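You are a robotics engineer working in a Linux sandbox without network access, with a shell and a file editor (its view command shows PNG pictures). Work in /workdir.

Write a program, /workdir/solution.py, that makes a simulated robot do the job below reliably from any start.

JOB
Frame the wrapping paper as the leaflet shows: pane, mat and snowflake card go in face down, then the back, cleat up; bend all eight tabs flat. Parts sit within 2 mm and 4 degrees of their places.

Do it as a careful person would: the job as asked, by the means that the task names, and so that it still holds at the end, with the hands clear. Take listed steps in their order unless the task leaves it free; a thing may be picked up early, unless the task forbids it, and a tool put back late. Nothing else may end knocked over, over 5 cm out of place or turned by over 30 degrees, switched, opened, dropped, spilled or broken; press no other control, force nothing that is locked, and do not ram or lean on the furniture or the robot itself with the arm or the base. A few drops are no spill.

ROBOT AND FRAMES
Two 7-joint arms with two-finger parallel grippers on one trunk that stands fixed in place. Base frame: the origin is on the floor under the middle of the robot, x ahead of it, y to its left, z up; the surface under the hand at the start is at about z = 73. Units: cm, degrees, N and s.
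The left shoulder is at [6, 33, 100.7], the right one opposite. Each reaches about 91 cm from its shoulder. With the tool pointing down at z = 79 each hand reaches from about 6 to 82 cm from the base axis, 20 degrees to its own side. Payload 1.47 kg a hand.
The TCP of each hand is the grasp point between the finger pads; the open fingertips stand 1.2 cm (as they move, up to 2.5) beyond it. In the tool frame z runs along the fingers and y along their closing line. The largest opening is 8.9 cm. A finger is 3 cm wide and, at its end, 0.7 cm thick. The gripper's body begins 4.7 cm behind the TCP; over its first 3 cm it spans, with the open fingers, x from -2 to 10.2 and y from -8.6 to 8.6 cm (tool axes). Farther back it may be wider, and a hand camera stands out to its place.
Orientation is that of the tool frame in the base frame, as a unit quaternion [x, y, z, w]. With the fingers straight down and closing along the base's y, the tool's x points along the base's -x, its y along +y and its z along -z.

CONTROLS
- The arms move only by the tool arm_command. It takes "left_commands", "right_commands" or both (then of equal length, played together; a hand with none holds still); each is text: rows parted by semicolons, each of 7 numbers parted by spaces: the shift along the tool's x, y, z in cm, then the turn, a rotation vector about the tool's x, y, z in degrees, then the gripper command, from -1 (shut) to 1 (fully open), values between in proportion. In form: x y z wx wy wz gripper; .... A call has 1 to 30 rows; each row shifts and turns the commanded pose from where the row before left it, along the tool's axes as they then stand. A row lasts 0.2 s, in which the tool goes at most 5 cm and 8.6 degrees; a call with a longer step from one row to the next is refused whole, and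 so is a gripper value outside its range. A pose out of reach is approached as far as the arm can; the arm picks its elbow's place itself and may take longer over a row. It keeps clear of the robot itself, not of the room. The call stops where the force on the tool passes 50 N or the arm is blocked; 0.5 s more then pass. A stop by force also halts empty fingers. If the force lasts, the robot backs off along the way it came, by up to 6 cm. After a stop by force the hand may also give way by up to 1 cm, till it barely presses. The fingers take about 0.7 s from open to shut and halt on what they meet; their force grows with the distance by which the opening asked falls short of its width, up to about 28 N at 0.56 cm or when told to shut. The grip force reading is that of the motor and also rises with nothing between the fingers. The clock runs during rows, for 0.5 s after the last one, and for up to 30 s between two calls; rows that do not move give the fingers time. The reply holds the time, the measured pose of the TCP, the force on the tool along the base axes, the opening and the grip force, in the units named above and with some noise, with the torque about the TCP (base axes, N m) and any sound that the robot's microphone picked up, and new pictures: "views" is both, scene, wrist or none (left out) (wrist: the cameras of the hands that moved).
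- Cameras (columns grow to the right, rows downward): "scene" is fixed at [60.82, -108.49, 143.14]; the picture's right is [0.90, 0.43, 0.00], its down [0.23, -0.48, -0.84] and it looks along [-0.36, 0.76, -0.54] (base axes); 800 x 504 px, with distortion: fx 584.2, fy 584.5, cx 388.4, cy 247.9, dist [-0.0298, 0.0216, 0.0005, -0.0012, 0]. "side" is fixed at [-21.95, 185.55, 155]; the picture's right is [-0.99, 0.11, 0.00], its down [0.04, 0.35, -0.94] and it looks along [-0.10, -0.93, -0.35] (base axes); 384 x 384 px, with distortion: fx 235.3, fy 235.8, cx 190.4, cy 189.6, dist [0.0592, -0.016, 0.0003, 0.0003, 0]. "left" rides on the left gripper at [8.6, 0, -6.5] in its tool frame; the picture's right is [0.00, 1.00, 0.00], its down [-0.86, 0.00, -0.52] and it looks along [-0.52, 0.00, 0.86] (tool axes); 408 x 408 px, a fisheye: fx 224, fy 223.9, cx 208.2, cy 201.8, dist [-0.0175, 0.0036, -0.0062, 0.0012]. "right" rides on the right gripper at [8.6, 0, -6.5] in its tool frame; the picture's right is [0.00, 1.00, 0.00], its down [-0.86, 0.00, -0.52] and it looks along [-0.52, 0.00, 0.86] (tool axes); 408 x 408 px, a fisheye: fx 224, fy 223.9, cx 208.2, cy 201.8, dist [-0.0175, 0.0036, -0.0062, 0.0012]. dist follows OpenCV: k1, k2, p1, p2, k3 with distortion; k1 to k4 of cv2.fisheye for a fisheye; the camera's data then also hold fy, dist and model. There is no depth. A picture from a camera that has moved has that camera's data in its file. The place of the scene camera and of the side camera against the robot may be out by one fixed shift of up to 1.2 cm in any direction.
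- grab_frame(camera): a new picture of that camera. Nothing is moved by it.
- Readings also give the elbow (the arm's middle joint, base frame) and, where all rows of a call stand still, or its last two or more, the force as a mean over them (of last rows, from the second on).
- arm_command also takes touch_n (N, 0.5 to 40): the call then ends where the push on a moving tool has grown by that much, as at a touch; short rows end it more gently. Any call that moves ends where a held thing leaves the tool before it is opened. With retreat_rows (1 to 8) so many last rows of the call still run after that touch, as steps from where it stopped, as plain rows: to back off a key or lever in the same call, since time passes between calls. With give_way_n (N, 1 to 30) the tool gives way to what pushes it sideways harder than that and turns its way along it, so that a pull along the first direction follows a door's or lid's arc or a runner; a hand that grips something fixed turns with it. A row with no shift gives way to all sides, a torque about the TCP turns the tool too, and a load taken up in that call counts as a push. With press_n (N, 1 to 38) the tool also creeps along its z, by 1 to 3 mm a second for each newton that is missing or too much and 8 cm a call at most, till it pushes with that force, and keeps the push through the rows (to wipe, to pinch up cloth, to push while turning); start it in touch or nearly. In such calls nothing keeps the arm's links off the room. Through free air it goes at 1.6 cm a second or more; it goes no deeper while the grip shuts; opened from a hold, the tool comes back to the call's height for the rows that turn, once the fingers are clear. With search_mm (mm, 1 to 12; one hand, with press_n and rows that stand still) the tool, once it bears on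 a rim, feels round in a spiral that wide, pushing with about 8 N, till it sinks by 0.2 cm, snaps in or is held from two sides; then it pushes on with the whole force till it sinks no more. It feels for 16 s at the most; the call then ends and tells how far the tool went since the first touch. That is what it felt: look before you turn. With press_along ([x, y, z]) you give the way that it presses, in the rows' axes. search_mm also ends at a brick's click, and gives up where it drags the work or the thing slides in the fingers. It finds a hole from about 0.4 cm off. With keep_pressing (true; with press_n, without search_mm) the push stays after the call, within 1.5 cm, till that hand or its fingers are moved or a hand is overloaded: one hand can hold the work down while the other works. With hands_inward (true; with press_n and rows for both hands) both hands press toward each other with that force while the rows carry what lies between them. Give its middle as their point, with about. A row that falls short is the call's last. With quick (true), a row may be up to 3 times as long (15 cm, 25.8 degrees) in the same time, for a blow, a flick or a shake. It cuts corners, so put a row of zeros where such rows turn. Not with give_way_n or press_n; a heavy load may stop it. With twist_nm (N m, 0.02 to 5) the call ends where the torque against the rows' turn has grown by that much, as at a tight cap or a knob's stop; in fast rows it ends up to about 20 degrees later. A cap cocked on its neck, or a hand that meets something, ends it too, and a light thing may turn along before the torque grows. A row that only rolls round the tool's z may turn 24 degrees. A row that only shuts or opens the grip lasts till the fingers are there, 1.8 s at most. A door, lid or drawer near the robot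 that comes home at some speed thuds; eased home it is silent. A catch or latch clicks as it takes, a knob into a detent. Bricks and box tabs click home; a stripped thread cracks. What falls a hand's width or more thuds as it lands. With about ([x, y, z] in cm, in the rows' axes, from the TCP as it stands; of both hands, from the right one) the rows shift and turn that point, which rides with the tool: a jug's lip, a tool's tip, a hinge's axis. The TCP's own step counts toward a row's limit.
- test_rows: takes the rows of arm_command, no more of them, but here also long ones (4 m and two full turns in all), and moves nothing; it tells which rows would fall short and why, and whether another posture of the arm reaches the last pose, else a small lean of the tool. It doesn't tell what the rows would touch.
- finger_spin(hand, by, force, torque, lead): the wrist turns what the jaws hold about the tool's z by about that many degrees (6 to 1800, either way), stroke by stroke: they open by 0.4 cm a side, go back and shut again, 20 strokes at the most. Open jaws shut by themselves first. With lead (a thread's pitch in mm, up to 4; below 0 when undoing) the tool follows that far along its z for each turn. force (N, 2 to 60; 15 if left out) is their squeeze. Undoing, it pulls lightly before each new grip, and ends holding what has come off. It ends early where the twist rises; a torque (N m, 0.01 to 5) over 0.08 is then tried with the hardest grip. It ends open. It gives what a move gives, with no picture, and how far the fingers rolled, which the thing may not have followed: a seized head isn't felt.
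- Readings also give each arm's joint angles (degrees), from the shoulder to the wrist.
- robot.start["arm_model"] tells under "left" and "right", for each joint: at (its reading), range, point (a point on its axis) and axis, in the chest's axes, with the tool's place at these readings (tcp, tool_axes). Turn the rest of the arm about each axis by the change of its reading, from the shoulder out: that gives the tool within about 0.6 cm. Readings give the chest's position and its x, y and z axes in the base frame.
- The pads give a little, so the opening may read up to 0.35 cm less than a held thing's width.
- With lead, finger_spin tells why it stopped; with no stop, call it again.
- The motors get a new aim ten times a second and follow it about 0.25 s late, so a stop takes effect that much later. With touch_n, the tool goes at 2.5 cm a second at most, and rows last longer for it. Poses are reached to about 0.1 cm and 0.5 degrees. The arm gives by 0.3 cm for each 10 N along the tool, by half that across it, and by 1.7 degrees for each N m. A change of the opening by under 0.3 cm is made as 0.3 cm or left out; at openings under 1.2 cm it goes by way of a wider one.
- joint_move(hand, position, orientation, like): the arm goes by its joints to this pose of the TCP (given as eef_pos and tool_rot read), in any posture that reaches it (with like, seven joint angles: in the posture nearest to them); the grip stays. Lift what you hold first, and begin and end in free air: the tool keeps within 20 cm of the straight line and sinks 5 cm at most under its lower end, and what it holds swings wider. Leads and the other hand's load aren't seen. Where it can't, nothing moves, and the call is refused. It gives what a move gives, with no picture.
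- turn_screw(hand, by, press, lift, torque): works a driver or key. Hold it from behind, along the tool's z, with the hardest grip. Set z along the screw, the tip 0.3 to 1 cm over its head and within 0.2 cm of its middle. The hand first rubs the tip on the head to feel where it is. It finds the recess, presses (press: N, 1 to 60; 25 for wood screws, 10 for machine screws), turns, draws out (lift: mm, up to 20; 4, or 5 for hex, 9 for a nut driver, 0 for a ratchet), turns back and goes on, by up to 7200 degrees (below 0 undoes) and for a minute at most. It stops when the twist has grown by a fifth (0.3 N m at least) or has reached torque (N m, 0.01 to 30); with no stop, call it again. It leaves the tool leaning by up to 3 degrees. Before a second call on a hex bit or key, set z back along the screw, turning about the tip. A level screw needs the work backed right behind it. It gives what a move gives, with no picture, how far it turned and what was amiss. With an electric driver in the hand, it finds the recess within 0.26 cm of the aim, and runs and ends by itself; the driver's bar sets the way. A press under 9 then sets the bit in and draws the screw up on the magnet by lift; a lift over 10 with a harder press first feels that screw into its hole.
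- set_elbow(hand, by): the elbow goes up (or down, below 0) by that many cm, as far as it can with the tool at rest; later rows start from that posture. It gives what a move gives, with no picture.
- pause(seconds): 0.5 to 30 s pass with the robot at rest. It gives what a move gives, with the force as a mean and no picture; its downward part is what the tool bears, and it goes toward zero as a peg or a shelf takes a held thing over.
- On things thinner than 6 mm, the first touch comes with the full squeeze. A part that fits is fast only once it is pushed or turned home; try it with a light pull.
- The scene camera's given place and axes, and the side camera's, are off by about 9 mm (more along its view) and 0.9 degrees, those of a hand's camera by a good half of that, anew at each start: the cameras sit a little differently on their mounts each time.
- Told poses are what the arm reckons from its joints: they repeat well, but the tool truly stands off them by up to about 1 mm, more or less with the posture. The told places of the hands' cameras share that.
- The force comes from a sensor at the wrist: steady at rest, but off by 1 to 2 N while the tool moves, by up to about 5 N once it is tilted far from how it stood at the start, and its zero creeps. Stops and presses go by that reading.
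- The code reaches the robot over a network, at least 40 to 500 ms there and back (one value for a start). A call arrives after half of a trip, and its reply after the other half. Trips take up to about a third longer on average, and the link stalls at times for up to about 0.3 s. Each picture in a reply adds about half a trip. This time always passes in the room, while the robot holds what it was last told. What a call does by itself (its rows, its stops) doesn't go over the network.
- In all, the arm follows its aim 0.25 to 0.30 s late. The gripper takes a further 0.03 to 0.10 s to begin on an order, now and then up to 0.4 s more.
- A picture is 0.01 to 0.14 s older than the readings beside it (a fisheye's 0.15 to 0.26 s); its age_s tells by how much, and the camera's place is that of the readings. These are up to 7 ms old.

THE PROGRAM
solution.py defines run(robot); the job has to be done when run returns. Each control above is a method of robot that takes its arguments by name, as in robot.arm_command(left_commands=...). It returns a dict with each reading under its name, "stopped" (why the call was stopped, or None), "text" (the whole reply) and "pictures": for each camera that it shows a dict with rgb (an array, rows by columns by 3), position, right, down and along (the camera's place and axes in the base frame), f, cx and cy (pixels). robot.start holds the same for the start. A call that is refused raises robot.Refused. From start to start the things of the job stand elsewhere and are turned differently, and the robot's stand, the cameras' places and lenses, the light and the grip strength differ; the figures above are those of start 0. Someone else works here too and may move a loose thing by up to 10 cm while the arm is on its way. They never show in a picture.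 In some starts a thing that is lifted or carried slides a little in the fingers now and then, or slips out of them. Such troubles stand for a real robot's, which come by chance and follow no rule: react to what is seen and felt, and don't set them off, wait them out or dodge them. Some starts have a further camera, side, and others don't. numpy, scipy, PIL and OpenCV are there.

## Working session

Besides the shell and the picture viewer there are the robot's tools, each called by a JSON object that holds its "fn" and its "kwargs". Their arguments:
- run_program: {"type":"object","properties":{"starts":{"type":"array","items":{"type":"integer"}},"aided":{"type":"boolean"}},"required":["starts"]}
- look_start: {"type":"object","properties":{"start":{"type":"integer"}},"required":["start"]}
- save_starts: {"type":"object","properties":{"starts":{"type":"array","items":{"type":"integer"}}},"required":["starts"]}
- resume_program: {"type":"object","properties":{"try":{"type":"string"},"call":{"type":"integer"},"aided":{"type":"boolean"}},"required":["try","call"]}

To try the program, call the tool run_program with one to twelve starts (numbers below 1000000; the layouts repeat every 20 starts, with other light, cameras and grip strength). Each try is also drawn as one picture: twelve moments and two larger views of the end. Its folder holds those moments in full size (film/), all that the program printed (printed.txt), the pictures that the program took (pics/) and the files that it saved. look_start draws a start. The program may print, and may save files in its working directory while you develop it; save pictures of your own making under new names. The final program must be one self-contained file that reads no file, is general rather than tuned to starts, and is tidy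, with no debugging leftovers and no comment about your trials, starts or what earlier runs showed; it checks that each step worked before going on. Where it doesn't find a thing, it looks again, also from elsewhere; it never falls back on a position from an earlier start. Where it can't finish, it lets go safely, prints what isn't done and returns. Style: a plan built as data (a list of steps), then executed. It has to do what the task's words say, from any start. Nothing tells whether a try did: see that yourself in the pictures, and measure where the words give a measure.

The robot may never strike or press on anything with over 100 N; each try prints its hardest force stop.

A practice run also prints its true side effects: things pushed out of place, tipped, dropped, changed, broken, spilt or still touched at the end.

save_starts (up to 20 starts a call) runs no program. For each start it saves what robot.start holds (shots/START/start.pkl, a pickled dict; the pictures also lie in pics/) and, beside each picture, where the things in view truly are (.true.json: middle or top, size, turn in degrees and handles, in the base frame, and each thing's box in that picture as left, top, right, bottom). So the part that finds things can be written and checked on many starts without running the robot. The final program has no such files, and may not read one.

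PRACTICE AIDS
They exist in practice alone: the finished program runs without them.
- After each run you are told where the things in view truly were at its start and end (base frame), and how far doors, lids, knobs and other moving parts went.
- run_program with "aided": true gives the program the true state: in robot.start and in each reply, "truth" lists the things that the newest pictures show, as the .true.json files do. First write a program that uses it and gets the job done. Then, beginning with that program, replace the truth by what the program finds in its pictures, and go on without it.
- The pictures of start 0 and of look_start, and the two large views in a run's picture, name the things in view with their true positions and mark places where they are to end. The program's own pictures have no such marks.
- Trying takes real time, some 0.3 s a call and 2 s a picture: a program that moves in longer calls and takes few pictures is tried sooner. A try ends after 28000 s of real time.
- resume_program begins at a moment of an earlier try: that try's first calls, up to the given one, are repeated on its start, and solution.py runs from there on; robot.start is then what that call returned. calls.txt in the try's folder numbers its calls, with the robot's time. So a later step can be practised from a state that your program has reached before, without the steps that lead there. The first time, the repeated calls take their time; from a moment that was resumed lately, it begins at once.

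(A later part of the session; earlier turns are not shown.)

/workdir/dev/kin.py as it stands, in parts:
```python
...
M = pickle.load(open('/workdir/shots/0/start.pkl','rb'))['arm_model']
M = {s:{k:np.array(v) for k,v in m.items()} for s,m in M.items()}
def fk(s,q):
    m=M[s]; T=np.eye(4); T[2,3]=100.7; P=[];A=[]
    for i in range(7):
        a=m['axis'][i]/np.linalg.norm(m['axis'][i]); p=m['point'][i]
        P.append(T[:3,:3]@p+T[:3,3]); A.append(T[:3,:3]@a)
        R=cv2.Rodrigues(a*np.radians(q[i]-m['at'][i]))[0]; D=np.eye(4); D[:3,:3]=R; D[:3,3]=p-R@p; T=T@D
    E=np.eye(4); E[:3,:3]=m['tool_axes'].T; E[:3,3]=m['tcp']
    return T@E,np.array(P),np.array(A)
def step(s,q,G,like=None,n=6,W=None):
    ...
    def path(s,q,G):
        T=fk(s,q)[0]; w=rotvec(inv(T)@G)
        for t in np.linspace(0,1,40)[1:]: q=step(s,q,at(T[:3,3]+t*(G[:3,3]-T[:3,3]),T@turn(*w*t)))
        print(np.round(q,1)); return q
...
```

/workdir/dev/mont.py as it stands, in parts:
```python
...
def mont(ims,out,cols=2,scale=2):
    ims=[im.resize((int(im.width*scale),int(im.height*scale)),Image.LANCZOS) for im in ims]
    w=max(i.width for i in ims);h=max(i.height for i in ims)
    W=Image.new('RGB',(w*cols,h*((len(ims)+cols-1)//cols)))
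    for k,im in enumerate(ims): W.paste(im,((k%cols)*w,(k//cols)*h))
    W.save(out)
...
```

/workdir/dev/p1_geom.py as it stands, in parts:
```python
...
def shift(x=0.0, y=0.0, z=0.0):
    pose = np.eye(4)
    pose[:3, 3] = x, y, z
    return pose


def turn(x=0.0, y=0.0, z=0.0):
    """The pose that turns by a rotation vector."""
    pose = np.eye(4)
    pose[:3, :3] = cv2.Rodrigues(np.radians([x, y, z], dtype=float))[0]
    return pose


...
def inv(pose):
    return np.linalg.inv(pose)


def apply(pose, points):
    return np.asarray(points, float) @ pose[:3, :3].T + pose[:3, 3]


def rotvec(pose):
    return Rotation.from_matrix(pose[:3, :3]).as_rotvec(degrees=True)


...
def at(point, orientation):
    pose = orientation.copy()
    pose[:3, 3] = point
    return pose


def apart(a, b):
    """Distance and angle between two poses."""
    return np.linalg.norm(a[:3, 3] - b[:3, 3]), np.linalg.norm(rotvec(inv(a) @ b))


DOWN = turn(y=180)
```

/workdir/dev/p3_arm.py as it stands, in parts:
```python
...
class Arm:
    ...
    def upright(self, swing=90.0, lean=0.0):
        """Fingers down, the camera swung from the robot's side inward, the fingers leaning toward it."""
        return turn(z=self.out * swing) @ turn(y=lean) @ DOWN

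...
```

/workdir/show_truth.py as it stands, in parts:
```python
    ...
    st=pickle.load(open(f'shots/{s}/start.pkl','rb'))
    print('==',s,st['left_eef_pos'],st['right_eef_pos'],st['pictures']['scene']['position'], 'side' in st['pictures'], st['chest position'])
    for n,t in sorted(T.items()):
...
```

```bash
cd /workdir; cat dev/spy.py dev/e6.py dev/kin.py dev/fit0.py dev/mont.py
```

```text
# ======== dev only
import pickle as _pk, time as _tm
class Spy:
    def __init__(s, robot):
        s._r = robot; s.start = robot.start; s.Refused = robot.Refused; s.log = []; s.last = robot.start; s.tag = ''; s.f = open('moves.txt', 'w'); s.n = 0
        s.known = {}
    def _truth(s, rep):
        for t in rep.get('truth') or []: s.known[t['name']] = t
    def __getattr__(s, name):
        def call(**kw):
            s.n += 1
            try: rep = getattr(s._r, name)(**kw)
            except s._r.Refused as e:
                s.f.write(f'{s.n} {name} REFUSED {e}\n'); s.f.flush(); raise
            s._truth(rep)
            if name == 'grab_frame':
                d = dict(rep['pictures'][kw['camera']]); d.update(tag=s.tag, cam=kw['camera'], truth=rep.get('truth'), n=s.n, read={k: v for k, v in s.last.items() if k not in ('pictures', 'text', 'arm_model', 'truth')})
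                s.log.append(d); s.f.write(f"{s.n} PIC {len(s.log)-1} {kw['camera']} {s.tag}\n")
            elif name != 'test_rows':
                s.last = rep
                hs = [h for h in ('left', 'right') if h+'_commands' in kw or kw.get('hand') == h] or ['left', 'right']
                for h in hs: s.f.write(f"{s.n} t{rep['time']} {name[:5]} {h[0]} {rep[h+'_eef_pos']} F{rep[h+'_force']} w{rep[h+'_gripper_width']} q{[int(v) for v in rep[h+'_joint angles']]} {(rep['stopped'] or '')[:90]} {' '.join(l for l in rep['text'].splitlines() if 'sound' in l or 'short' in l or 'heard' in l)[:200]}\n")
            s.f.flush()
            return rep
        return call
    def save(s): _pk.dump(s.log, open('shots.pkl', 'wb'))
FULL_OPENING = 8.9
CAMERA = np.array([8.6, 0, -6.5])
LIKE = [25, 0, -10, 115, 0, 70, -75]
def run(robot):
    robot = Spy(robot)
    try: job(robot)
    finally: robot.save()
def job(robot):
    robot._truth(robot.start); K = robot.known
    A = {s: Arm(robot, s) for s in ('left', 'right')}
    def pic(a, tag): robot.tag = tag; return robot.grab_frame(camera=a.side)
    def home(a): return at([36, a.out*30, 106], a.upright())
    for a in A.values():
        a.rise(104)
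        a.reposture(at([36, a.out*22, 108], a.upright(30)), [25, 0, -10, 115, 0, 70, -135])
    for a in A.values(): pic(a, 'survey')
    for a in A.values(): a.go(home(a))
    F = shift(*K['white picture frame']['centre'][:2], 76.15)
    def over(a): return a.camera_at(apply(F, [2, a.out*1, 26]), a.upright(90, 15))
    for a in A.values():
        for cam, o in (([-7, 2, 24], turn(z=a.out*25) @ turn(y=-5) @ DOWN), ([2, 1, 26], a.upright(90, 15)), ([-2, 6, 22], a.upright(160, 35)), ([-2, 14, 21], a.upright(100, 50))):
            r = a.move(a.camera_at(apply(F, [cam[0], cam[1]*a.out, cam[2]]), o)); pic(a, 'calib')
            if r: print('calib', a.side, cam, r)
        a.go(home(a))
    for name, side, seat, t in (('clear pane', 'left', -1.25, .25), ('green window mat', 'left', -1.0, .3), ('snowflake paper card', 'right', -.7, .3)):
        a = A[side]; o = A['left' if side == 'right' else 'right']
        c = np.array(K[name]['centre'])
        S = shift(*c) @ turn(y=97.3)
        a.go(a.camera_at(c + [-10, 0, 24], a.upright(90, 15))); pic(a, 'stand ' + name)
        G = shift(-7.7) @ turn(y=-90) @ a.upright()
        a.fingers(3.5)
        a.go(S @ shift(-6) @ G); a.go(S @ G, step=2)
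        a.fingers(0)
        a.go(S @ shift(-5) @ G, step=2)
        def held(x, z, pitch=22): return F @ shift(x, 0, z) @ turn(y=pitch) @ shift(-7.2, 0, t/2) @ G
        hover = held(2.5, 3.5)
        lifted = S @ shift(-9) @ G
        mid = at([(hover[0, 3] + lifted[0, 3])/2 - 1, F[1, 3] + a.out*8, 96], turn(y=55) @ G)
        a.go(lifted, mid, hover)
        o.go(over(o)); pic(o, 'held ' + name)
        print(name, a.opening, K[name]['centre'], K[name]['tilt'])
        a.go(held(6.6, 1.8)); pic(o, 'near ' + name)
        a.go(held(6.8, .3), step=.5)
        r = a.move(held(7.0, seat+.15), step=.3, touch_n=3)
        if r: print(r)
        a.fingers(3.0)
        N = apply(a.aim, [0, 0, .5]) + 1.5*a.aim[:3, 1]*-np.sign(a.aim[2, 1])
        o.go(home(o))
        way = [shift(*(N + [-.01*k, 0, -.015*k])) @ turn(y=k) @ shift(*-N) @ a.aim for k in (7, 14, 21, 28)]
        a.go(*way); a.go(shift(-1.5, 0, .2) @ a.aim, step=.2)
        a.go(shift(0, 0, 8) @ a.aim, home(a))
        a.fingers(8.9)
        a.go(a.camera_at(apply(F, [0, 0, 20]), a.upright(90, 15))); pic(a, 'in ' + name)
        print(name, K[name]['centre'], K[name]['tilt'], K['white picture frame']['centre'])
        a.go(home(a))
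    a = A['right']
    c = np.array(K['cleated frame back']['centre'])
    a.go(a.camera_at(c + [0, 0, 26], a.upright(90, 15))); pic(a, 'back')
    c = np.array(K['cleated frame back']['centre']); yaw = K['cleated frame back']['yaw']
    o = a.upright((-yaw - 20) % 180 + 20)
    a.fingers(5)
    a.go(at([*c[:2], 86], o)); pic(a, 'back close')
    a.go(at([*c[:2], 76.95], o), step=2); a.fingers(0)
    a.go(at([*c[:2], 85], o), step=2)
    a.go(at(apply(F, [0, -6, 8.5]), a.upright())); pic(a, 'back held')
    a.go(at(apply(F, [0.1, 0, 5]), a.upright())); pic(a, 'back near')
    print(a.move(at(apply(F, [0.1, 0, 2]), a.upright()), step=.3, touch_n=4), a.pose[2, 3])
    a.fingers(5); a.rise(90); a.fingers(8.9)
    a.go(a.camera_at(apply(F, [0, 0, 20]), a.upright(90, 15))); pic(a, 'in back')
    a.go(home(a))
import numpy as np, pickle, cv2
from scipy.spatial.transform import Rotation as Rot
M = pickle.load(open('/workdir/shots/0/start.pkl','rb'))['arm_model']
M = {s:{k:np.array(v) for k,v in m.items()} for s,m in M.items()}
def fk(s,q):
    m=M[s]; T=np.eye(4); T[2,3]=100.7; P=[];A=[]
    for i in range(7):
        a=m['axis'][i]/np.linalg.norm(m['axis'][i]); p=m['point'][i]
        P.append(T[:3,:3]@p+T[:3,3]); A.append(T[:3,:3]@a)
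        R=cv2.Rodrigues(a*np.radians(q[i]-m['at'][i]))[0]; D=np.eye(4); D[:3,:3]=R; D[:3,3]=p-R@p; T=T@D
    E=np.eye(4); E[:3,:3]=m['tool_axes'].T; E[:3,3]=m['tcp']
    return T@E,np.array(P),np.array(A)
def step(s,q,G,like=None,n=6,W=None):
    q=np.array(q,float); lo,hi=M[s]['range'].T
    for _ in range(n):
        T,P,A=fk(s,q)
        e=np.r_[(G[:3,3]-T[:3,3])/30,Rot.from_matrix(G[:3,:3]@T[:3,:3].T).as_rotvec()]
        if like is None and np.abs(e).max()<1e-4: break
        J=np.vstack([np.cross(A,T[:3,3]-P).T/30,A.T])
        Ji=J.T@np.linalg.inv(J@J.T+1e-4*np.eye(6)); d=Ji@e
        if like is not None: d+=(np.eye(7)-Ji@J)@np.radians(np.array(like)-q)*.5
        d*=min(1,.3/max(np.abs(d).max(),1e-9)); q=np.clip(q+np.degrees(d),lo,hi)
    return q
if __name__=='__main__':
    import re
    from p1_geom import *
    def tool(side,pitch): return turn(y=-(90-pitch))@turn(z=90 if side=='left' else -90)@DOWN
    def path(s,q,G):
        T=fk(s,q)[0]; w=rotvec(inv(T)@G)
        for t in np.linspace(0,1,40)[1:]: q=step(s,q,at(T[:3,3]+t*(G[:3,3]-T[:3,3]),T@turn(*w*t)))
        print(np.round(q,1)); return q
    q=[27.0, 28.7, -19.4, 82.0, 10.4, 78.4, -83.6]
    q=path('left',q,at([49.88,-3,96.87],tool('left',80))); print([53.4, 13.3, -13.0, 102.7, -4.0, 56.7, -47.0])
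    q=path('left',q,at([45,-3,84.66],tool('left',22))); print([80.9, 20.2, -21.9, 133.1, -104.1, 50.4, 63.2])
    q=[131.5, -44.3, -70.6, 136.5, -87.1, 72.1, 11.9]
    q=path('right',q,at([50.6,-33.7,92],turn(z=-112)@DOWN)); print([100.3, -66.5, -75.8, 120.9, -62.3, 89.4, -24.0])
    q=path('right',q,at([50.6,-33.7,77],turn(z=-112)@DOWN)); print([103.2, -73.5, -95.3, 127.1, -79.4, 76.2, -19.9])
    q=path('right',q,at([52.55,-2.95,82],turn(z=-90)@DOWN)); print([153.6, -71.3, -95.6, 101.6, -72.5, 81.0, -16.7])
import numpy as np, pickle, cv2
from scipy.spatial.transform import Rotation as Rot
from scipy.optimize import least_squares
from scipy.ndimage import map_coordinates, gaussian_filter1d
L=pickle.load(open('../runs/003_start0/shots.pkl','rb'))[:8]
def proj(p,P,c):
    R=np.array([p['right'],p['down'],p['along']]).T
    pos=p['position']+R@c[:3]; R=R@Rot.from_rotvec(np.radians(c[3:6])).as_matrix()
    q=(P-pos)@R; r=np.hypot(q[...,0],q[...,1]); th=np.arctan2(r,q[...,2]); k=p['dist']
    d=th*(1+k[0]*th**2+k[1]*th**4+k[2]*th**6+k[3]*th**8)/np.maximum(r,1e-9)
    return np.stack([p['f']*d*q[...,0]+p['cx'],p['fy']*d*q[...,1]+p['cy']],-1)
t=np.array([v for v in np.arange(-6.5,6.6,.25) if abs(abs(v)-3.6)>1.2])
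def sq(x,h,z):
    P=[];N=[]
    for k in range(4):
        a=np.radians(x[2]+90*k); n=np.array([np.cos(a),np.sin(a),0]); e=np.array([-n[1],n[0],0])
        P.append(np.array([x[0],x[1],z])+h*n+t[:,None]*e); N.append(np.tile(n,(len(t),1)))
    return np.vstack(P),np.vstack(N)
def meas(p,P,N,c,sign,rng):
    u=proj(p,P,c); T=np.cross(N,[0,0,1]); d=proj(p,P+.01*T,c)-u; n=np.stack([-d[:,1],d[:,0]],1); n/=np.linalg.norm(n,axis=1)[:,None]
    n*=np.sign(((proj(p,P+.01*N,c)-u)*n).sum(1))[:,None]
    s=np.arange(-rng-3,rng+3.01,.25); g=(p['rgb'].astype(float).mean(2)/255)**GAM
    U=u[:,None]+s[None,:,None]*n[:,None]
    pr=map_coordinates(g,[U[...,1],U[...,0]],order=3,mode='nearest'); dg=sign*gaussian_filter1d(pr,3,axis=1,order=1)
    dg[:,:12]=0;dg[:,-12:]=0
    i=dg.argmax(1).clip(1,len(s)-2); r=np.arange(len(i)); a,b,cc=dg[r,i-1],dg[r,i],dg[r,i+1]
    off=s[i]+.25*.5*(a-cc)/(a-2*b+cc-1e-12)
    ok=(u>6).all(1)&(u<402).all(1)&(b>.003)&(np.abs(off)<rng-.5)&(u[:,1]<240)
    return u+off[:,None]*n,n,ok
for GAM in (1,2.2):
  x=np.array([52.4,-3,0,76.15,7.35,0,0,0,0,0,0.])
  for rng in (8,5,3,3):
    M=[meas(p,*sq(x,x[4],x[3]),x[5:],1,rng) for p in L]
    def res(x): 
        P,N=sq(x,x[4],x[3]); return np.concatenate([((proj(p,P,x[5:])-u)*n).sum(1)[ok] for p,(u,n,ok) in zip(L,M)]+[x[5:8]*.3,x[8:]*.3])
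    r=least_squares(res,x,loss='soft_l1',f_scale=.3); x=r.x
  print(GAM,np.round(x,3),np.median(np.abs(r.fun)),len(r.fun))
  P,N=sq(x,x[4],x[3])
  for p,(u,n,ok) in zip(L,M):
    e=((proj(p,P,x[5:])-u)*n).sum(1); print([round(float(np.median(e[k*len(t):(k+1)*len(t)][ok[k*len(t):(k+1)*len(t)]])),2) if ok[k*len(t):(k+1)*len(t)].sum()>3 else None for k in range(4)])
# profile
for i in (5,6):
  p=L[i]
  for name,n in (('left',np.array([0,1.,0])),('right',np.array([0,-1.,0])),('far',np.array([1.,0,0]))):
    s=np.arange(5,9.5,.1); P=np.array([x[0],x[1],x[3]])+s[:,None]*n; u=proj(p,P,x[5:]); 
    print(i,name,np.round(p['position']-[x[0],x[1],x[3]],1),map_coordinates(p['rgb'].astype(float).mean(2),[u[:,1],u[:,0]],order=1).astype(int).tolist())
import sys,pickle,glob
from PIL import Image, ImageDraw
def mont(ims,out,cols=2,scale=2):
    ims=[im.resize((int(im.width*scale),int(im.height*scale)),Image.LANCZOS) for im in ims]
    w=max(i.width for i in ims);h=max(i.height for i in ims)
    W=Image.new('RGB',(w*cols,h*((len(ims)+cols-1)//cols)))
    for k,im in enumerate(ims): W.paste(im,((k%cols)*w,(k//cols)*h))
    W.save(out)
if __name__=='__main__':
    run=glob.glob(f'/workdir/runs/{sys.argv[1]}*')[0]
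    L=pickle.load(open(run+'/shots.pkl','rb'))
    idx=[int(i) for i in sys.argv[2].split(',')] if sys.argv[2]!='all' else range(len(L))
    ims=[]
    for i in idx:
        im=Image.fromarray(L[i]['rgb']); ImageDraw.Draw(im).text((2,2),f"{i} {L[i]['tag']}",fill=(255,255,0)); ims.append(im)
    mont(ims,'/workdir/v/m.png',int(sys.argv[3]),float(sys.argv[4]))
```

```bash
cd /workdir; ls runs; python3 - <<'E'
import pickle
for r in ('011_start11','011_start9'):
    L=pickle.load(open(f'runs/{r}/shots.pkl','rb'))
    print(r,[(i,p['tag'],p['cam']) for i,p in enumerate(L)])
E
python3 dev/mont.py 011_start9 0,1,2,3,4,10,11,12,13,14,15,16 4 0.9
```

```text
002_start7
003_start0
004_start0
005_start0
006_start0
007_start0
008_start0
009_start0
010_start0
011_start11
011_start15
011_start3
011_start6
011_start9
011_start11 [(0, 'survey', 'left'), (1, 'survey', 'right'), (2, 'calib', 'left'), (3, 'calib', 'left'), (4, 'calib', 'left'), (5, 'calib', 'left'), (6, 'calib', 'right'), (7, 'calib', 'right'), (8, 'calib', 'right'), (9, 'calib', 'right'), (10, 'stand clear pane', 'left'), (11, 'held clear pane', 'right'), (12, 'near clear pane', 'right'), (13, 'in clear pane', 'left'), (14, 'stand green window mat', 'left')]
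011_start9 [(0, 'survey', 'left'), (1, 'survey', 'right'), (2, 'calib', 'left'), (3, 'calib', 'left'), (4, 'calib', 'left'), (5, 'calib', 'left'), (6, 'calib', 'right'), (7, 'calib', 'right'), (8, 'calib', 'right'), (9, 'calib', 'right'), (10, 'stand clear pane', 'left'), (11, 'held clear pane', 'right'), (12, 'near clear pane', 'right'), (13, 'in clear pane', 'left'), (14, 'stand green window mat', 'left'), (15, 'held green window mat', 'right'), (16, 'near green window mat', 'right'), (17, 'in green window mat', 'left'), (18, 'stand snowflake paper card', 'right')]
```

View /workdir/v/m.png

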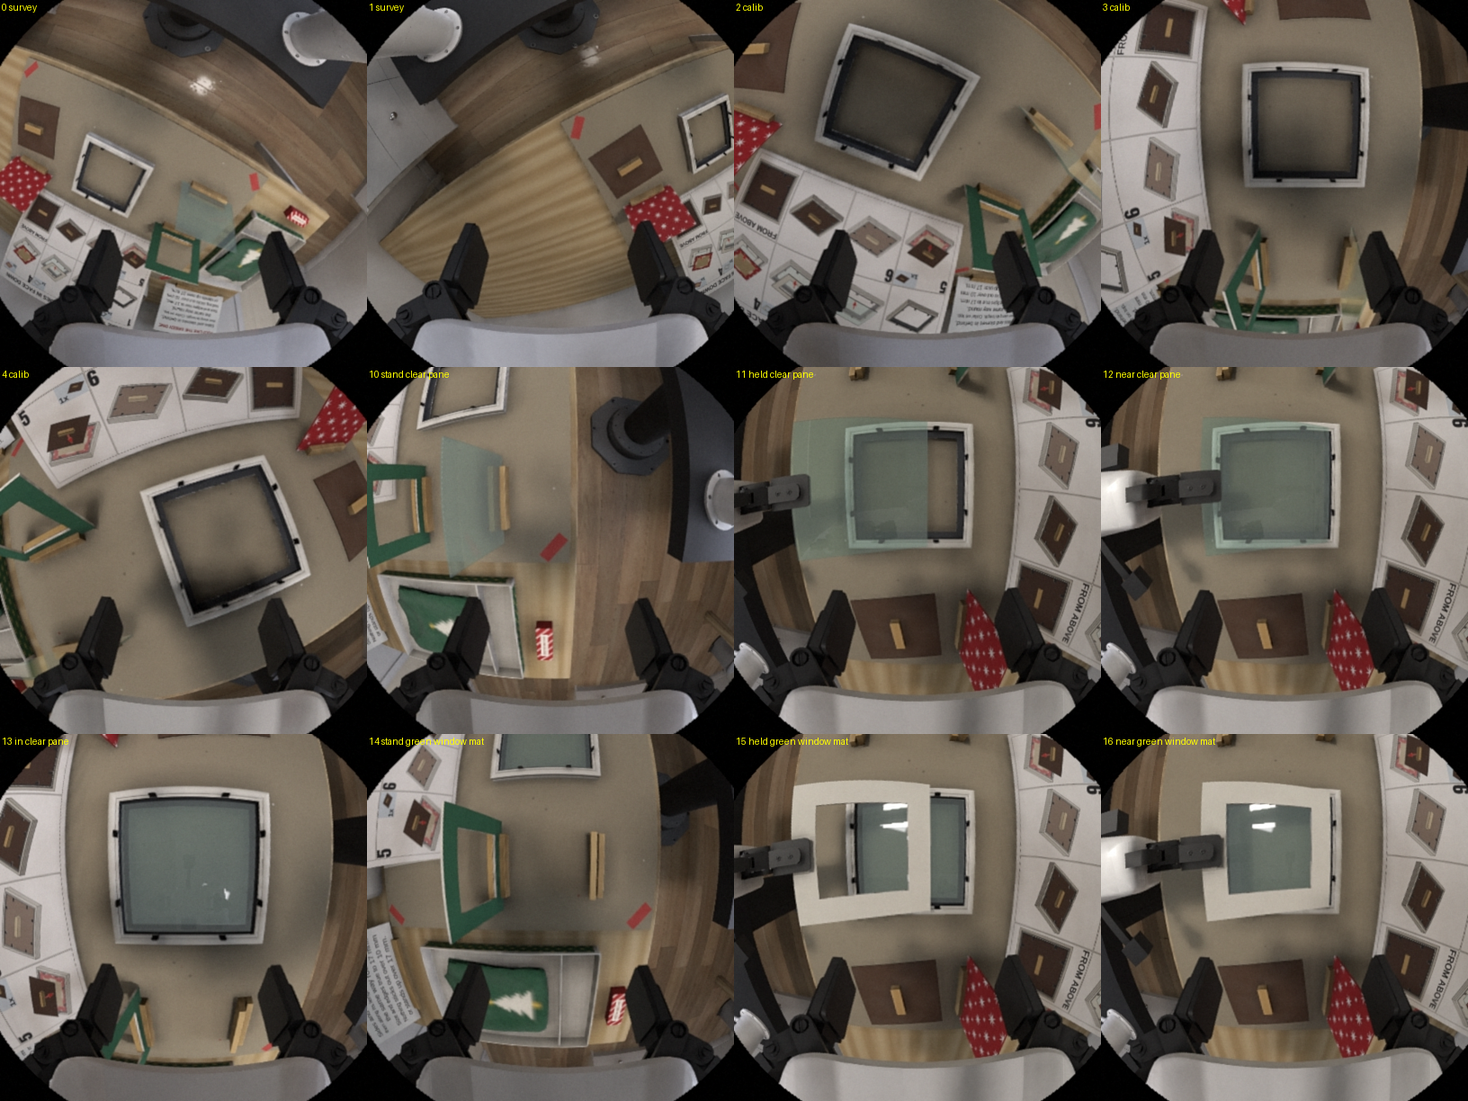

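View /workdir/start0/pics/000_scene.png

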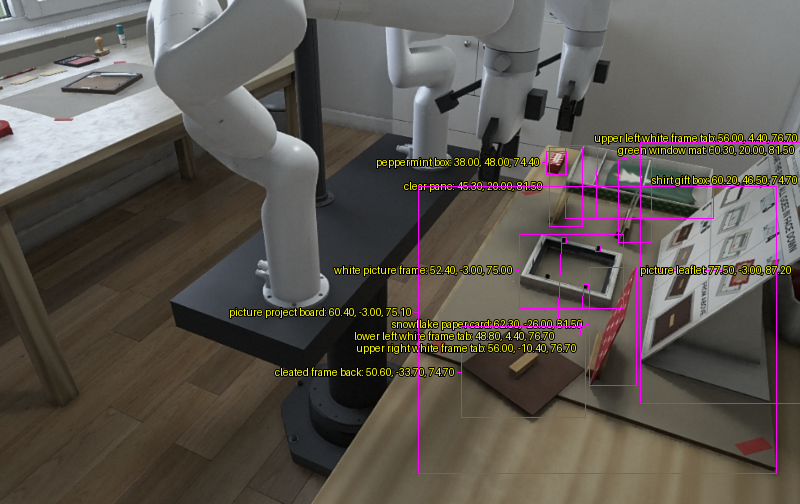

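```bash
cd /workdir/dev; cat e5.py | head -60; python3 - <<'E'
import kin, numpy as np, json, glob
print(kin.M['left']['range'].tolist())
for s in range(20):
    T={t['name']:t for t in json.load(open(f'../shots/{s}/pics/000_scene.true.json'))} if False else None
import os; print(os.listdir('../shots/0'), os.listdir('../shots/0/pics'))
d=json.load(open(glob.glob('../shots/0/pics/*scene*.true.json')[0])); print(type(d)); print(json.dumps(d)[:900])
E
```

```text
def tabs(b, h):
    T = b.truth(b.r.grab_frame(camera=h))
    T.update(b.truth(b.r.grab_frame(camera='left')))
    return ' '.join('%s:%s' % (''.join(w[0] for w in n.split()[:2]), t['now']) for n, t in T.items() if 'now' in t and t['now'] != 95), [t['centre'] for n, t in T.items() if 'picture frame' in n or 'back' in n]
def run(robot):
    b = Bot(robot)
    h = 'right'
    b.fingers(h, -1)
    R = Rz(-180) @ DOWN
    b.go(h, [49.0, -11.5, 85], R)
    L = Rx(-30) @ DOWN
    tip = np.array([52.6, 2.0, 76.05])
    off = L @ [0, .7, 2.45]
    b.go('left', tip-off+[0, 0, 15], L, g=-1)
    b.go('left', tip-off+[0, 0, .6], L)
    b.go('left', tip-off+[0, 0, -.5], L, touch_n=3, step=.2)
    r = b.last = robot.arm_command(left_commands=b.txt([[0]*6+[-1]]*8), press_n=20, press_along=list(L.T @ [0, 0, -1]), keep_pressing=True)
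    print(r['stopped'], r['left_eef_pos'], r['left_force'])
    b.go(h, [49.0, -11.5, 79.1], R, step=1)
    b.shot(h)
    b.quiet = True
    for y in np.arange(-11.0, -9.3, .2):
        r = b.go(h, [49.0, y, 79.1], R)
        r = robot.pause(seconds=.5)
        print(r[h+'_eef_pos'], r[h+'_force'], r['left_force'], *tabs(b, h))
    b.shot(h)
    for z in np.arange(79.0, 78.2, -.15):
        r = b.go(h, [49.0, y, z], R)
        r = robot.pause(seconds=.5)
        print(r[h+'_eef_pos'], r[h+'_force'], r['left_force'], *tabs(b, h))
    b.go(h, [49.0, y, 88], R)
    print(*tabs(b, h))
    b.shot(h); b.shot('scene')
    b.save()
[[-175.0, 175.0], [-116.0, 118.0], [-175.0, 175.0], [-3.0, 181.0], [-175.0, 175.0], [-95.0, 178.0], [-175.0, 175.0]]
['start.pkl', 'pics'] ['000_scene.png', '000_left.json', '000_left.png', '000_side.true.json', '000_scene.json', '000_scene.true.json', '000_right.true.json', '000_right.png', '000_left.true.json', '000_side.json', '000_right.json', '000_side.png']
<class 'dict'>
{"time_s": 0.0, "things": [{"name": "clear pane", "centre": [45.3, 20.0, 81.5], "size": [14.4, 14.4, 0.2], "yaw": -90.0, "tilt": 97, "foot_top_z": [74.4, 88.7], "box": [549, 147, 582, 226]}, {"name": "green window mat", "centre": [60.3, 20.0, 81.5], "size": [14.4, 14.4, 0.3], "yaw": -90.0, "tilt": 98, "foot_top_z": [74.4, 88.7], "box": [618, 159, 651, 242]}, {"name": "snowflake paper card", "centre": [62.3, -26.0, 81.5], "size": [14.4, 14.4, 0.3], "yaw": -90.0, "tilt": 97, "foot_top_z": [74.4, 88.7], "box": [589, 267, 636, 385]}, {"name": "cleated frame back", "centre": [50.6, -33.7, 74.7], "size": [14.4, 14.4, 1.7], "yaw": 68.0, "tilt": 0, "foot_top_z": [73.9, 75.6], "box": [461, 326, 585, 417]}, {"name": "lower left white frame tab", "centre": [48.8, 4.4, 76.7], "handles": [[48.8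, 4.5, 77.1]], "moves": "turns", "axis": [-1.0, 0.0, 0.0], "pivot": [48.8, 4.4, 76.1], "now": 95.0, "shut_op
```

```bash
cd /workdir/dev; cat > chk.py <<'E'
import numpy as np, json, sys, pickle
from kin import fk, step, M
from p1_geom import *
CAM=np.array([8.6,0,-6.5])
class A:
    def __init__(s,side): s.s=side; s.out=1 if side=='left' else -1; s.q=None; s.rep={}
    def up(s,swing=90,lean=0): return turn(z=s.out*swing)@turn(y=lean)@DOWN
    def cam(s,p,o): return at(p,o)@shift(*-CAM)
    def post(s,G,like):
        q=np.array(like,float); q=step(s.s,q,G,like=like,n=60); s.q=step(s.s,q,G,n=10)
    def go(s,name,*Gs):
        lo,hi=M[s.s]['range'].T; r=s.rep.setdefault(name,[99,99,0,99])
        for G in Gs:
            T=fk(s.s,s.q)[0]; w=rotvec(inv(T)@G); n=int(max(2,np.linalg.norm(G[:3,3]-T[:3,3])/2,np.linalg.norm(w)/4))
            for t in np.linspace(0,1,n+1)[1:]:
                g=at(T[:3,3]+t*(G[:3,3]-T[:3,3]),T@turn(*w*t)); s.q=step(s.s,s.q,g)
                E,P,Ax=fk(s.s,s.q); J=np.vstack([np.cross(Ax,E[:3,3]-P).T/30,Ax.T])
                r[0]=min(r[0],(s.q-lo).min(),(hi-s.q).min()); r[1]=min(r[1],np.linalg.svd(J)[1][-1]); r[2]=max(r[2],apart(E,g)[0]); r[3]=min(r[3],P[3][2],P[5][2])
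        r[4:]=[np.round(s.q).astype(int).tolist()]
def flow(st,like,side):
    K={t['name']:t for c in ('scene','left','right') for t in json.load(open(f'../shots/{st}/pics/000_{c}.true.json'))['things']}
    F=shift(*K['white picture frame']['centre'][:2],76.15); a=A(side); o=a.out
    home=at([38,o*34,106],a.up())
    def H(): a.post(home,like)
    over=a.cam(apply(F,[2,o*1,26]),a.up(90,15))
    H(); a.go('survey',at([36,o*22,108],a.up(30)))
    for cam,R in (([-5,2,25],turn(z=o*25)@DOWN),([0,14,27],a.up(90,35)),([0,-2,22],a.up(180,15)),([0,0,24],a.up(260,15))):
        a.go('calib',a.cam(apply(F,[cam[0],o*cam[1],cam[2]]),R))
    a.go('calib',over,home)
    H(); a.go('over',over,home)
    for name,sd in (('clear pane','left'),('green window mat','left'),('snowflake paper card','right')):
        if sd!=side: continue
        n=name.split()[-1]; H(); c=np.array(K[name]['centre']); foot=c+[-.73,0,-7.1]
        G=shift(-14.9)@turn(y=-90)@a.up()
        def at_foot(p,pitch): return shift(*p)@turn(y=pitch)@G
        a.go(n+' look',a.cam(c+[-10,0,24],a.up(90,15)))
        a.go(n+' grip',at_foot(foot+[0,0,4],PG),at_foot(foot,PG),at_foot(foot+[0,0,4],PG-2))
        a.go(n+' carry',at_foot(apply(F,[0,o*10,4]),60),at_foot(apply(F,[2.5,0,3.5]),22))
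        a.go(n+' put',at_foot(apply(F,[7,0,-1]),22)); N=apply(F,[-7,0,4])
        T=shift(*N)@turn(y=28)@shift(*-N)@at_foot(apply(F,[7,0,-1]),22)
        a.go(n+' put',T,shift(-1.5,0,0)@T,shift(-1.5,0,10)@T); a.go(n+' check',over,home)
    if side=='right':
        H(); c=np.array(K['cleated frame back']['centre']); yaw=K['cleated frame back']['yaw']; R=a.up((-yaw-20)%180+20)
        a.go('back',a.cam(c+[0,0,26],a.up(90,15)),at([*c[:2],86],R),at([*c[:2],77],R),at([*c[:2],84],R),at(apply(F,[0,-3,8]),a.up()),at(apply(F,[0,0,2.5]),a.up()),over,home)
    H(); R=a.up(SW,LEAN); tip=lambda p:at(apply(F,p),R)@shift(z=-2.45)
    a.go('tabs',at(apply(F,[0,o*20,20]),a.up(180)),tip([0,o*8,10]),tip([0,o*8,0]),tip([0,o*8,4]),tip([9,o*3.6,4]),tip([9,o*3.6,0]),tip([-9,o*3.6,4]),tip([-9,o*3.6,0]),tip([0,o*15,15]))
    return a.rep
PG=float(sys.argv[2]); SW=float(sys.argv[3]); LEAN=float(sys.argv[4]); like=eval(sys.argv[1])
for side in ('left','right'):
    lk=np.array(like,float)
    if side=='right': lk=lk*[-1,1,-1,1,-1,1,-1]+[0,0,0,0,0,0,RQ7] if (RQ7:=float(sys.argv[5])) or 1 else 0
    R={st:flow(st,lk,side) for st in (6,3,11,9,15,0)}
    print(side)
    for n in R[0]:
        v=np.array([R[s][n][:4] for s in R]); S=list(R)
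        print(f' {n:12s} margin {v[:,0].min():4.0f}({S[v[:,0].argmin()]}) sing {v[:,1].min():.3f}({S[v[:,1].argmin()]}) err {v[:,2].max():.2f}({S[v[:,2].argmax()]}) low {v[:,3].min():.0f}',R[0][n][4])
E
python3 - <<'E'
import sys; sys.path.insert(0,'/workdir/dev')
import kin, numpy as np
for s in ('left','right'): print(s,kin.M[s]['at'],kin.M[s]['axis'].round(2).tolist())
from p1_geom import *
for s,o in (('left',1),('right',-1)):
  for like in ([25,0,-10,115,0,70,-75],[-70,40,100,125,-40,80,-60],[70,-40,-60,125,-30,80,-60]):
    G=at([38,o*34,106],turn(z=o*90)@DOWN); q=kin.step(s,like,G,like=like,n=80); print(s,like,q.round(),kin.fk(s,q)[1][3].round())
E
```

```text
left [  40.05   -9.4   -12.51  121.38   -2.2    67.79 -151.41] [[0.0, 0.0, -1.0], [0.64, 0.77, 0.0], [0.12, -0.11, -0.99], [0.46, 0.88, -0.04], [-0.81, 0.44, 0.38], [0.48, 0.88, 0.0], [-0.0, 0.0, 1.0]]
right [  76.21  -39.16  -44.78  126.97  -26.52   83.59 -138.38] [[0.0, 0.0, 1.0], [-0.97, 0.24, 0.0], [-0.15, -0.61, 0.78], [-0.56, 0.7, 0.44], [0.74, 0.66, -0.11], [-0.67, 0.75, 0.0], [0.0, 0.0, -1.0]]
left [25, 0, -10, 115, 0, 70, -75] [ 17. -32. -14. 130.  -8.  81. -84.] [ -4.  38. 128.]
left [-70, 40, 100, 125, -40, 80, -60] [-103.   59.  134.  127.  -39.  100.  -49.] [  4.  57. 119.]
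left [70, -40, -60, 125, -30, 80, -60] [ 63. -49. -43. 128. -31.  92. -59.] [  0.  52. 123.]
right [25, 0, -10, 115, 0, 70, -75] [ 17. -32. -14. 130.  -8.  81. -84.] [ -4. -38. 128.]
right [-70, 40, 100, 125, -40, 80, -60] [-103.   59.  134.  127.  -39.  100.  -49.] [  4. -57. 119.]
right [70, -40, -60, 125, -30, 80, -60] [ 63. -49. -43. 128. -31.  92. -59.] [  0. -52. 123.]
```

```bash
cd /workdir/dev; python3 - <<'E'
s=open('chk.py').read()
s=s.replace("    if side=='right': lk=lk*[-1,1,-1,1,-1,1,-1]+[0,0,0,0,0,0,RQ7] if (RQ7:=float(sys.argv[5])) or 1 else 0\n","")
open('chk.py','w').write(s)
E
for l in "[17,-32,-14,130,-8,81,-84]" "[-103,59,134,127,-39,100,-49]" "[63,-49,-43,128,-31,92,-59]"; do echo $l; python3 chk.py $l 86 270 10; done
```

```text
[17,-32,-14,130,-8,81,-84]
left
 survey       margin   51(6) sing 0.475(6) err 0.00(6) low 99 [36, -32, -12, 127, -6, 84, -123]
 calib        margin   25(6) sing 0.007(15) err 2.28(15) low 99 [7, -31, -7, 130, -3, 81, -88]
 over         margin   47(6) sing 0.321(11) err 0.00(11) low 99 [18, -32, -14, 130, -8, 81, -84]
 pane look    margin   20(6) sing 0.388(11) err 0.00(11) low 99 [21, -37, -17, 150, 5, 65, -85]
 pane grip    margin   19(6) sing 0.371(9) err 0.00(6) low 99 [24, -17, -3, 141, -4, 50, -67]
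 pane carry   margin   13(6) sing 0.091(9) err 0.00(6) low 97 [27, 20, 40, 138, -106, 70, 59]
 pane put     margin   22(6) sing 0.143(9) err 0.00(9) low 93 [7, 6, 44, 130, -68, 37, 14]
 pane check   margin   27(6) sing 0.130(9) err 0.00(0) low 99 [-34, -35, 24, 130, 13, 83, -106]
 mat look     margin   40(6) sing 0.332(11) err 0.00(9) low 99 [24, -5, -22, 123, 15, 62, -95]
 mat grip     margin   41(6) sing 0.295(11) err 0.00(6) low 99 [30, 11, -17, 112, 2, 52, -77]
 mat carry    margin   15(6) sing 0.123(9) err 0.00(15) low 99 [49, 16, 17, 137, -103, 64, 60]
 mat put      margin   24(6) sing 0.143(11) err 0.00(6) low 95 [33, 5, 18, 131, -65, 35, 13]
 mat check    margin   28(6) sing 0.156(9) err 0.00(3) low 99 [-3, -31, 1, 130, 0, 81, -92]
 tabs         margin    0(15) sing 0.074(15) err 31.28(15) low 75 [30, 13, -1, 105, -9, 67, 122]
right
 survey       margin   51(6) sing 0.475(6) err 0.00(6) low 99 [36, -32, -12, 127, -6, 84, -123]
 calib        margin   26(6) sing 0.044(9) err 5.30(9) low 99 [0, -31, -1, 130, -1, 81, -91]
 over         margin   47(6) sing 0.264(11) err 0.00(11) low 99 [18, -32, -15, 130, -8, 81, -84]
 card look    margin   43(6) sing 0.336(11) err 0.00(3) low 99 [21, 0, -27, 117, 16, 65, -103]
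 card grip    margin   45(6) sing 0.236(11) err 0.00(11) low 99 [29, 13, -23, 110, 5, 53, -86]
 card carry   margin   12(3) sing 0.133(3) err 0.00(6) low 99 [33, 9, 28, 148, -109, 62, 64]
 card put     margin   17(3) sing 0.120(3) err 0.00(6) low 95 [19, -3, 24, 140, -66, 27, 10]
 card check   margin   25(3) sing 0.185(15) err 0.00(15) low 99 [2, -31, -3, 130, -2, 81, -90]
 back         margin   16(6) sing 0.199(11) err 0.00(3) low 99 [22, -33, -18, 130, -10, 82, -82]
 tabs         margin    0(11) sing 0.009(9) err 31.74(11) low 76 [24, 8, -1, 112, -10, 64, 117]
[-103,59,134,127,-39,100,-49]
left
 survey       margin   40(6) sing 0.479(6) err 0.00(6) low 99 [-79, 60, 135, 123, -39, 104, -86]
 calib        margin    0(15) sing 0.004(15) err 33.92(15) low 73 [-107, 56, 135, 127, -37, 98, -52]
 over         margin   41(15) sing 0.306(15) err 0.00(11) low 99 [-105, 58, 134, 127, -38, 99, -50]
 pane look    margin   23(6) sing 0.460(15) err 0.00(6) low 99 [-105, 71, 126, 146, -40, 81, -42]
 pane grip    margin   23(6) sing 0.334(15) err 0.00(15) low 99 [-84, 46, 115, 138, -49, 69, -32]
 pane carry   margin   11(6) sing 0.221(15) err 0.00(11) low 99 [-64, -25, 126, 137, -93, 42, 63]
 pane put     margin   13(6) sing 0.184(0) err 0.00(0) low 95 [-89, -6, 138, 131, -59, 30, 10]
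 pane check   margin   22(6) sing 0.224(0) err 0.00(0) low 99 [-135, 40, 146, 129, -21, 86, -70]
 mat look     margin   43(3) sing 0.350(11) err 0.00(6) low 99 [-82, 58, 106, 120, -43, 76, -50]
 mat grip     margin   45(6) sing 0.302(11) err 0.00(3) low 99 [-54, 46, 87, 108, -53, 72, -41]
 mat carry    margin   21(6) sing 0.136(0) err 0.00(0) low 99 [-54, -33, 116, 137, -89, 34, 64]
 mat put      margin   25(6) sing 0.169(0) err 0.00(0) low 95 [-84, -6, 133, 132, -59, 30, 9]
 mat check    margin   30(0) sing 0.215(0) err 0.00(0) low 99 [-133, 40, 145, 129, -22, 86, -69]
 tabs         margin   16(0) sing 0.069(15) err 2.02(15) low 99 [-14, 19, 48, 105, -24, 70, 133]
right
 survey       margin   40(6) sing 0.479(6) err 0.00(6) low 99 [-79, 60, 135, 123, -39, 104, -86]
 calib        margin    0(11) sing 0.033(9) err 32.91(11) low 74 [-107, 57, 134, 127, -37, 98, -52]
 over         margin   41(11) sing 0.257(11) err 0.00(11) low 99 [-105, 58, 134, 127, -38, 99, -50]
 card look    margin   44(9) sing 0.328(11) err 0.00(3) low 99 [-83, 61, 104, 114, -45, 81, -57]
 card grip    margin   48(6) sing 0.235(11) err 0.00(11) low 99 [-59, 51, 88, 106, -57, 75, -47]
 card carry   margin   16(3) sing 0.184(0) err 0.00(0) low 99 [-56, -19, 116, 146, -103, 43, 69]
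 card put     margin   23(3) sing 0.122(0) err 0.00(0) low 95 [-72, 7, 117, 140, -73, 34, 14]
 card check   margin   30(3) sing 0.158(0) err 0.00(0) low 99 [-113, 52, 136, 128, -33, 94, -56]
 back         margin   20(6) sing 0.204(11) err 0.00(6) low 99 [-96, 66, 133, 126, -43, 105, -44]
 tabs         margin    0(11) sing 0.008(9) err 31.61(11) low 75 [-29, 14, 55, 111, -22, 67, 126]
[63,-49,-43,128,-31,92,-59]
left
 survey       margin   53(6) sing 0.456(6) err 0.00(6) low 99 [87, -49, -42, 125, -30, 95, -96]
 calib        margin    0(11) sing 0.041(0) err 29.35(15) low 96 [29, 107, -165, 116, 61, 164, 175]
 over         margin    9(15) sing 0.075(3) err 0.00(11) low 99 [61, -47, -41, 128, -29, 91, -61]
 pane look    margin   22(6) sing 0.405(11) err 0.00(6) low 99 [63, -58, -49, 148, -28, 72, -54]
 pane grip    margin   21(6) sing 0.060(15) err 0.00(15) low 99 [80, -30, -55, 140, -32, 57, -45]
 pane carry   margin   19(6) sing 0.137(11) err 0.00(11) low 91 [88, 17, -24, 137, -99, 54, 62]
 pane put     margin   30(6) sing 0.102(9) err 0.00(9) low 87 [71, 5, -21, 131, -62, 32, 11]
 pane check   margin    1(9) sing 0.045(11) err 3.27(11) low 99 [33, -36, -26, 130, -15, 83, -76]
 mat look     margin   42(6) sing 0.262(15) err 0.00(15) low 99 [91, -37, -77, 122, -23, 65, -65]
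 mat grip     margin   20(15) sing 0.171(3) err 0.00(0) low 99 [131, -27, -108, 110, -33, 59, -53]
 mat carry    margin    0(15) sing 0.099(3) err 5.64(15) low 99 [99, 19, -34, 137, -97, 50, 62]
 mat put      margin    0(15) sing 0.069(9) err 3.14(15) low 94 [80, 5, -30, 131, -61, 31, 11]
 mat check    margin    1(11) sing 0.044(11) err 3.29(11) low 99 [39, -37, -30, 130, -17, 84, -73]
 tabs         margin   31(6) sing 0.067(15) err 2.09(15) low 99 [82, 24, -62, 105, 13, 67, 106]
right
 survey       margin   53(6) sing 0.456(6) err 0.00(6) low 99 [87, -49, -42, 125, -30, 95, -96]
 calib        margin    0(11) sing 0.029(11) err 40.61(11) low 82 [38, -37, -29, 130, -17, 84, -74]
 over         margin    2(9) sing 0.106(11) err 0.00(0) low 99 [60, -47, -41, 128, -29, 90, -61]
 card look    margin   44(11) sing 0.231(9) err 0.00(9) low 99 [91, -40, -82, 117, -27, 69, -70]
 card grip    margin   10(11) sing 0.182(6) err 0.00(6) low 99 [124, -33, -105, 108, -38, 62, -57]
 card carry   margin    0(11) sing 0.223(15) err 9.20(9) low 99 [87, 9, -26, 147, -106, 55, 66]
 card put     margin    0(11) sing 0.105(15) err 5.84(9) low 93 [74, -4, -30, 140, -69, 30, 12]
 card check   margin    2(9) sing 0.120(3) err 0.00(0) low 99 [49, -41, -36, 129, -23, 87, -68]
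 back         margin    0(11) sing 0.030(3) err 12.48(9) low 99 [72, -55, -45, 127, -36, 97, -53]
 tabs         margin    0(9) sing 0.013(9) err 31.44(9) low 76 [81, 17, -64, 112, 6, 64, 105]
```

```bash
cd /workdir/dev; python3 - <<'E'
s=open('chk.py').read()
s=s.replace("([0,-2,22],a.up(180,15)),([0,0,24],a.up(260,15))","([0,0,23],a.up(180,28))")
s=s.replace("R=a.up(SW,LEAN);","R=turn(y=-LEAN)@a.up(SW);")
s=s.replace("at(apply(F,[0,o*20,20]),a.up(180))","at(apply(F,[-5,o*20,20]),turn(y=-LEAN)@a.up(180))")
s=s.replace("for st in (6,3,11,9,15,0)","for st in range(20)")
open('chk.py','w').write(s)
import pickle,numpy as np
P=np.array([[*(d:=pickle.load(open(f'../shots/{i}/start.pkl','rb')))['left_eef_pos'],*d['right_eef_pos'],*d['left_joint angles'],*d['right_joint angles'],*d['chest position']] for i in range(20)])
print(P.min(0)); print(P.max(0))
E
python3 chk.py "[17,-32,-14,130,-8,81,-84]" 86 270 15
```

```text
[ 3.2040e+01  6.6700e+00  9.8440e+01  3.7000e+01 -3.1300e+01  9.9140e+01
 -5.7400e+01 -4.5100e+01 -9.3400e+01  1.0100e+02 -4.2500e+01  6.5800e+01
 -1.6110e+02 -6.8300e+01 -4.7000e+01 -8.6900e+01  9.6200e+01 -4.1700e+01
  6.7000e+01 -1.5210e+02 -2.0000e-02 -2.0000e-02  1.0068e+02]
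[ 5.6450e+01  6.6630e+01  1.0914e+02  5.7540e+01 -9.8500e+00  1.0893e+02
  1.2400e+02  7.8000e+00  7.0000e+00  1.2830e+02  1.9000e+00  9.4400e+01
  1.3900e+02  1.1430e+02  2.7400e+01  8.8300e+01  1.2700e+02 -1.0000e-01
  9.5300e+01 -1.3450e+02  2.0000e-02  1.0000e-02  1.0073e+02]
left
 survey       margin   51(0) sing 0.475(0) err 0.00(0) low 99 [36, -32, -12, 127, -6, 84, -123]
 calib        margin   21(6) sing 0.107(4) err 0.00(13) low 99 [10, -32, -9, 130, -5, 81, -87]
 over         margin   47(6) sing 0.321(11) err 0.00(11) low 99 [18, -32, -14, 130, -8, 81, -84]
 pane look    margin   20(6) sing 0.388(11) err 0.00(11) low 99 [21, -37, -17, 150, 5, 65, -85]
 pane grip    margin   19(6) sing 0.371(9) err 0.00(6) low 99 [24, -17, -3, 141, -4, 50, -67]
 pane carry   margin   10(14) sing 0.091(9) err 0.00(6) low 97 [27, 20, 40, 138, -106, 70, 59]
 pane put     margin   16(14) sing 0.070(12) err 0.00(10) low 93 [7, 6, 44, 130, -68, 37, 14]
 pane check   margin   25(14) sing 0.129(10) err 0.00(1) low 99 [-34, -35, 24, 130, 13, 83, -106]
 mat look     margin   40(6) sing 0.332(11) err 0.00(14) low 99 [24, -5, -22, 123, 15, 62, -95]
 mat grip     margin   41(6) sing 0.295(11) err 0.00(6) low 99 [30, 11, -17, 112, 2, 52, -77]
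 mat carry    margin   14(14) sing 0.095(4) err 0.00(12) low 99 [49, 16, 17, 137, -103, 64, 60]
 mat put      margin   19(14) sing 0.132(4) err 0.00(6) low 95 [33, 5, 18, 131, -65, 35, 13]
 mat check    margin   26(14) sing 0.156(9) err 0.00(13) low 99 [-3, -31, 1, 130, 0, 81, -92]
 tabs         margin    0(3) sing 0.067(14) err 0.00(4) low 99 [3, 0, 23, 127, -10, 40, 124]
right
 survey       margin   51(0) sing 0.475(0) err 0.00(0) low 99 [36, -32, -12, 127, -6, 84, -123]
 calib        margin   24(3) sing 0.120(14) err 0.00(17) low 99 [-2, -31, 0, 130, 0, 81, -92]
 over         margin   47(6) sing 0.264(11) err 0.00(11) low 99 [18, -32, -15, 130, -8, 81, -84]
 card look    margin   43(6) sing 0.336(11) err 0.00(3) low 99 [21, 0, -27, 117, 16, 65, -103]
 card grip    margin   45(6) sing 0.236(11) err 0.00(11) low 99 [29, 13, -23, 110, 5, 53, -86]
 card carry   margin   12(3) sing 0.062(10) err 0.00(2) low 99 [33, 9, 28, 148, -109, 62, 64]
 card put     margin   17(3) sing 0.087(10) err 0.00(6) low 95 [19, -3, 24, 140, -66, 27, 10]
 card check   margin   25(3) sing 0.165(2) err 0.00(14) low 99 [2, -31, -3, 130, -2, 81, -90]
 back         margin   16(6) sing 0.199(11) err 0.00(19) low 99 [22, -33, -18, 130, -10, 82, -82]
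 tabs         margin    0(4) sing 0.072(3) err 0.00(3) low 99 [-4, -5, 23, 132, -5, 38, 113]
```

```bash
cd /workdir
python3 - <<'E'
import pickle,glob
for r in ('008_start0','010_start0','004_start0'):
    L=pickle.load(open(f'runs/{r}/shots.pkl','rb'))
    print(r,len(L),[ (k) for k in L[0].keys()])
L=pickle.load(open(f'runs/011_start9/shots.pkl','rb'))
print({k:v for k,v in L[3].items() if k not in('rgb','truth','read')})
import numpy as np
from PIL import Image
L8=pickle.load(open('runs/008_start0/shots.pkl','rb'))
import sys; sys.path.insert(0,'dev'); from mont import mont
mont([Image.fromarray(p['rgb']) for p in L8 if p['rgb'].shape[0]==408][-10:],'v/m.png',5,.75)
E
```

```text
008_start0 3 ['position', 'right', 'down', 'along', 'f', 'cx', 'cy', 'fy', 'dist', 'model', 'age_s', 'rgb', 'tag', 'cam', 'read', 'truth']
010_start0 4 ['position', 'right', 'down', 'along', 'f', 'cx', 'cy', 'fy', 'dist', 'model', 'age_s', 'rgb', 'tag', 'cam', 'read', 'truth']
004_start0 10 ['position', 'right', 'down', 'along', 'f', 'cx', 'cy', 'fy', 'dist', 'model', 'age_s', 'rgb', 'tag', 'cam', 'read', 'truth']
{'position': array([ 59.33,  12.75, 102.23]), 'right': array([-1.    ,  0.0044, -0.0032]), 'down': array([0.0032, 0.9603, 0.2791]), 'along': array([ 0.0043,  0.2791, -0.9603]), 'f': 224.0, 'cx': 208.2, 'cy': 201.8, 'fy': 223.9, 'dist': array([-0.0175,  0.0036, -0.0062,  0.0012]), 'model': 'fisheye', 'age_s': 0.19, 'tag': 'calib', 'cam': 'left', 'n': 11}
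```

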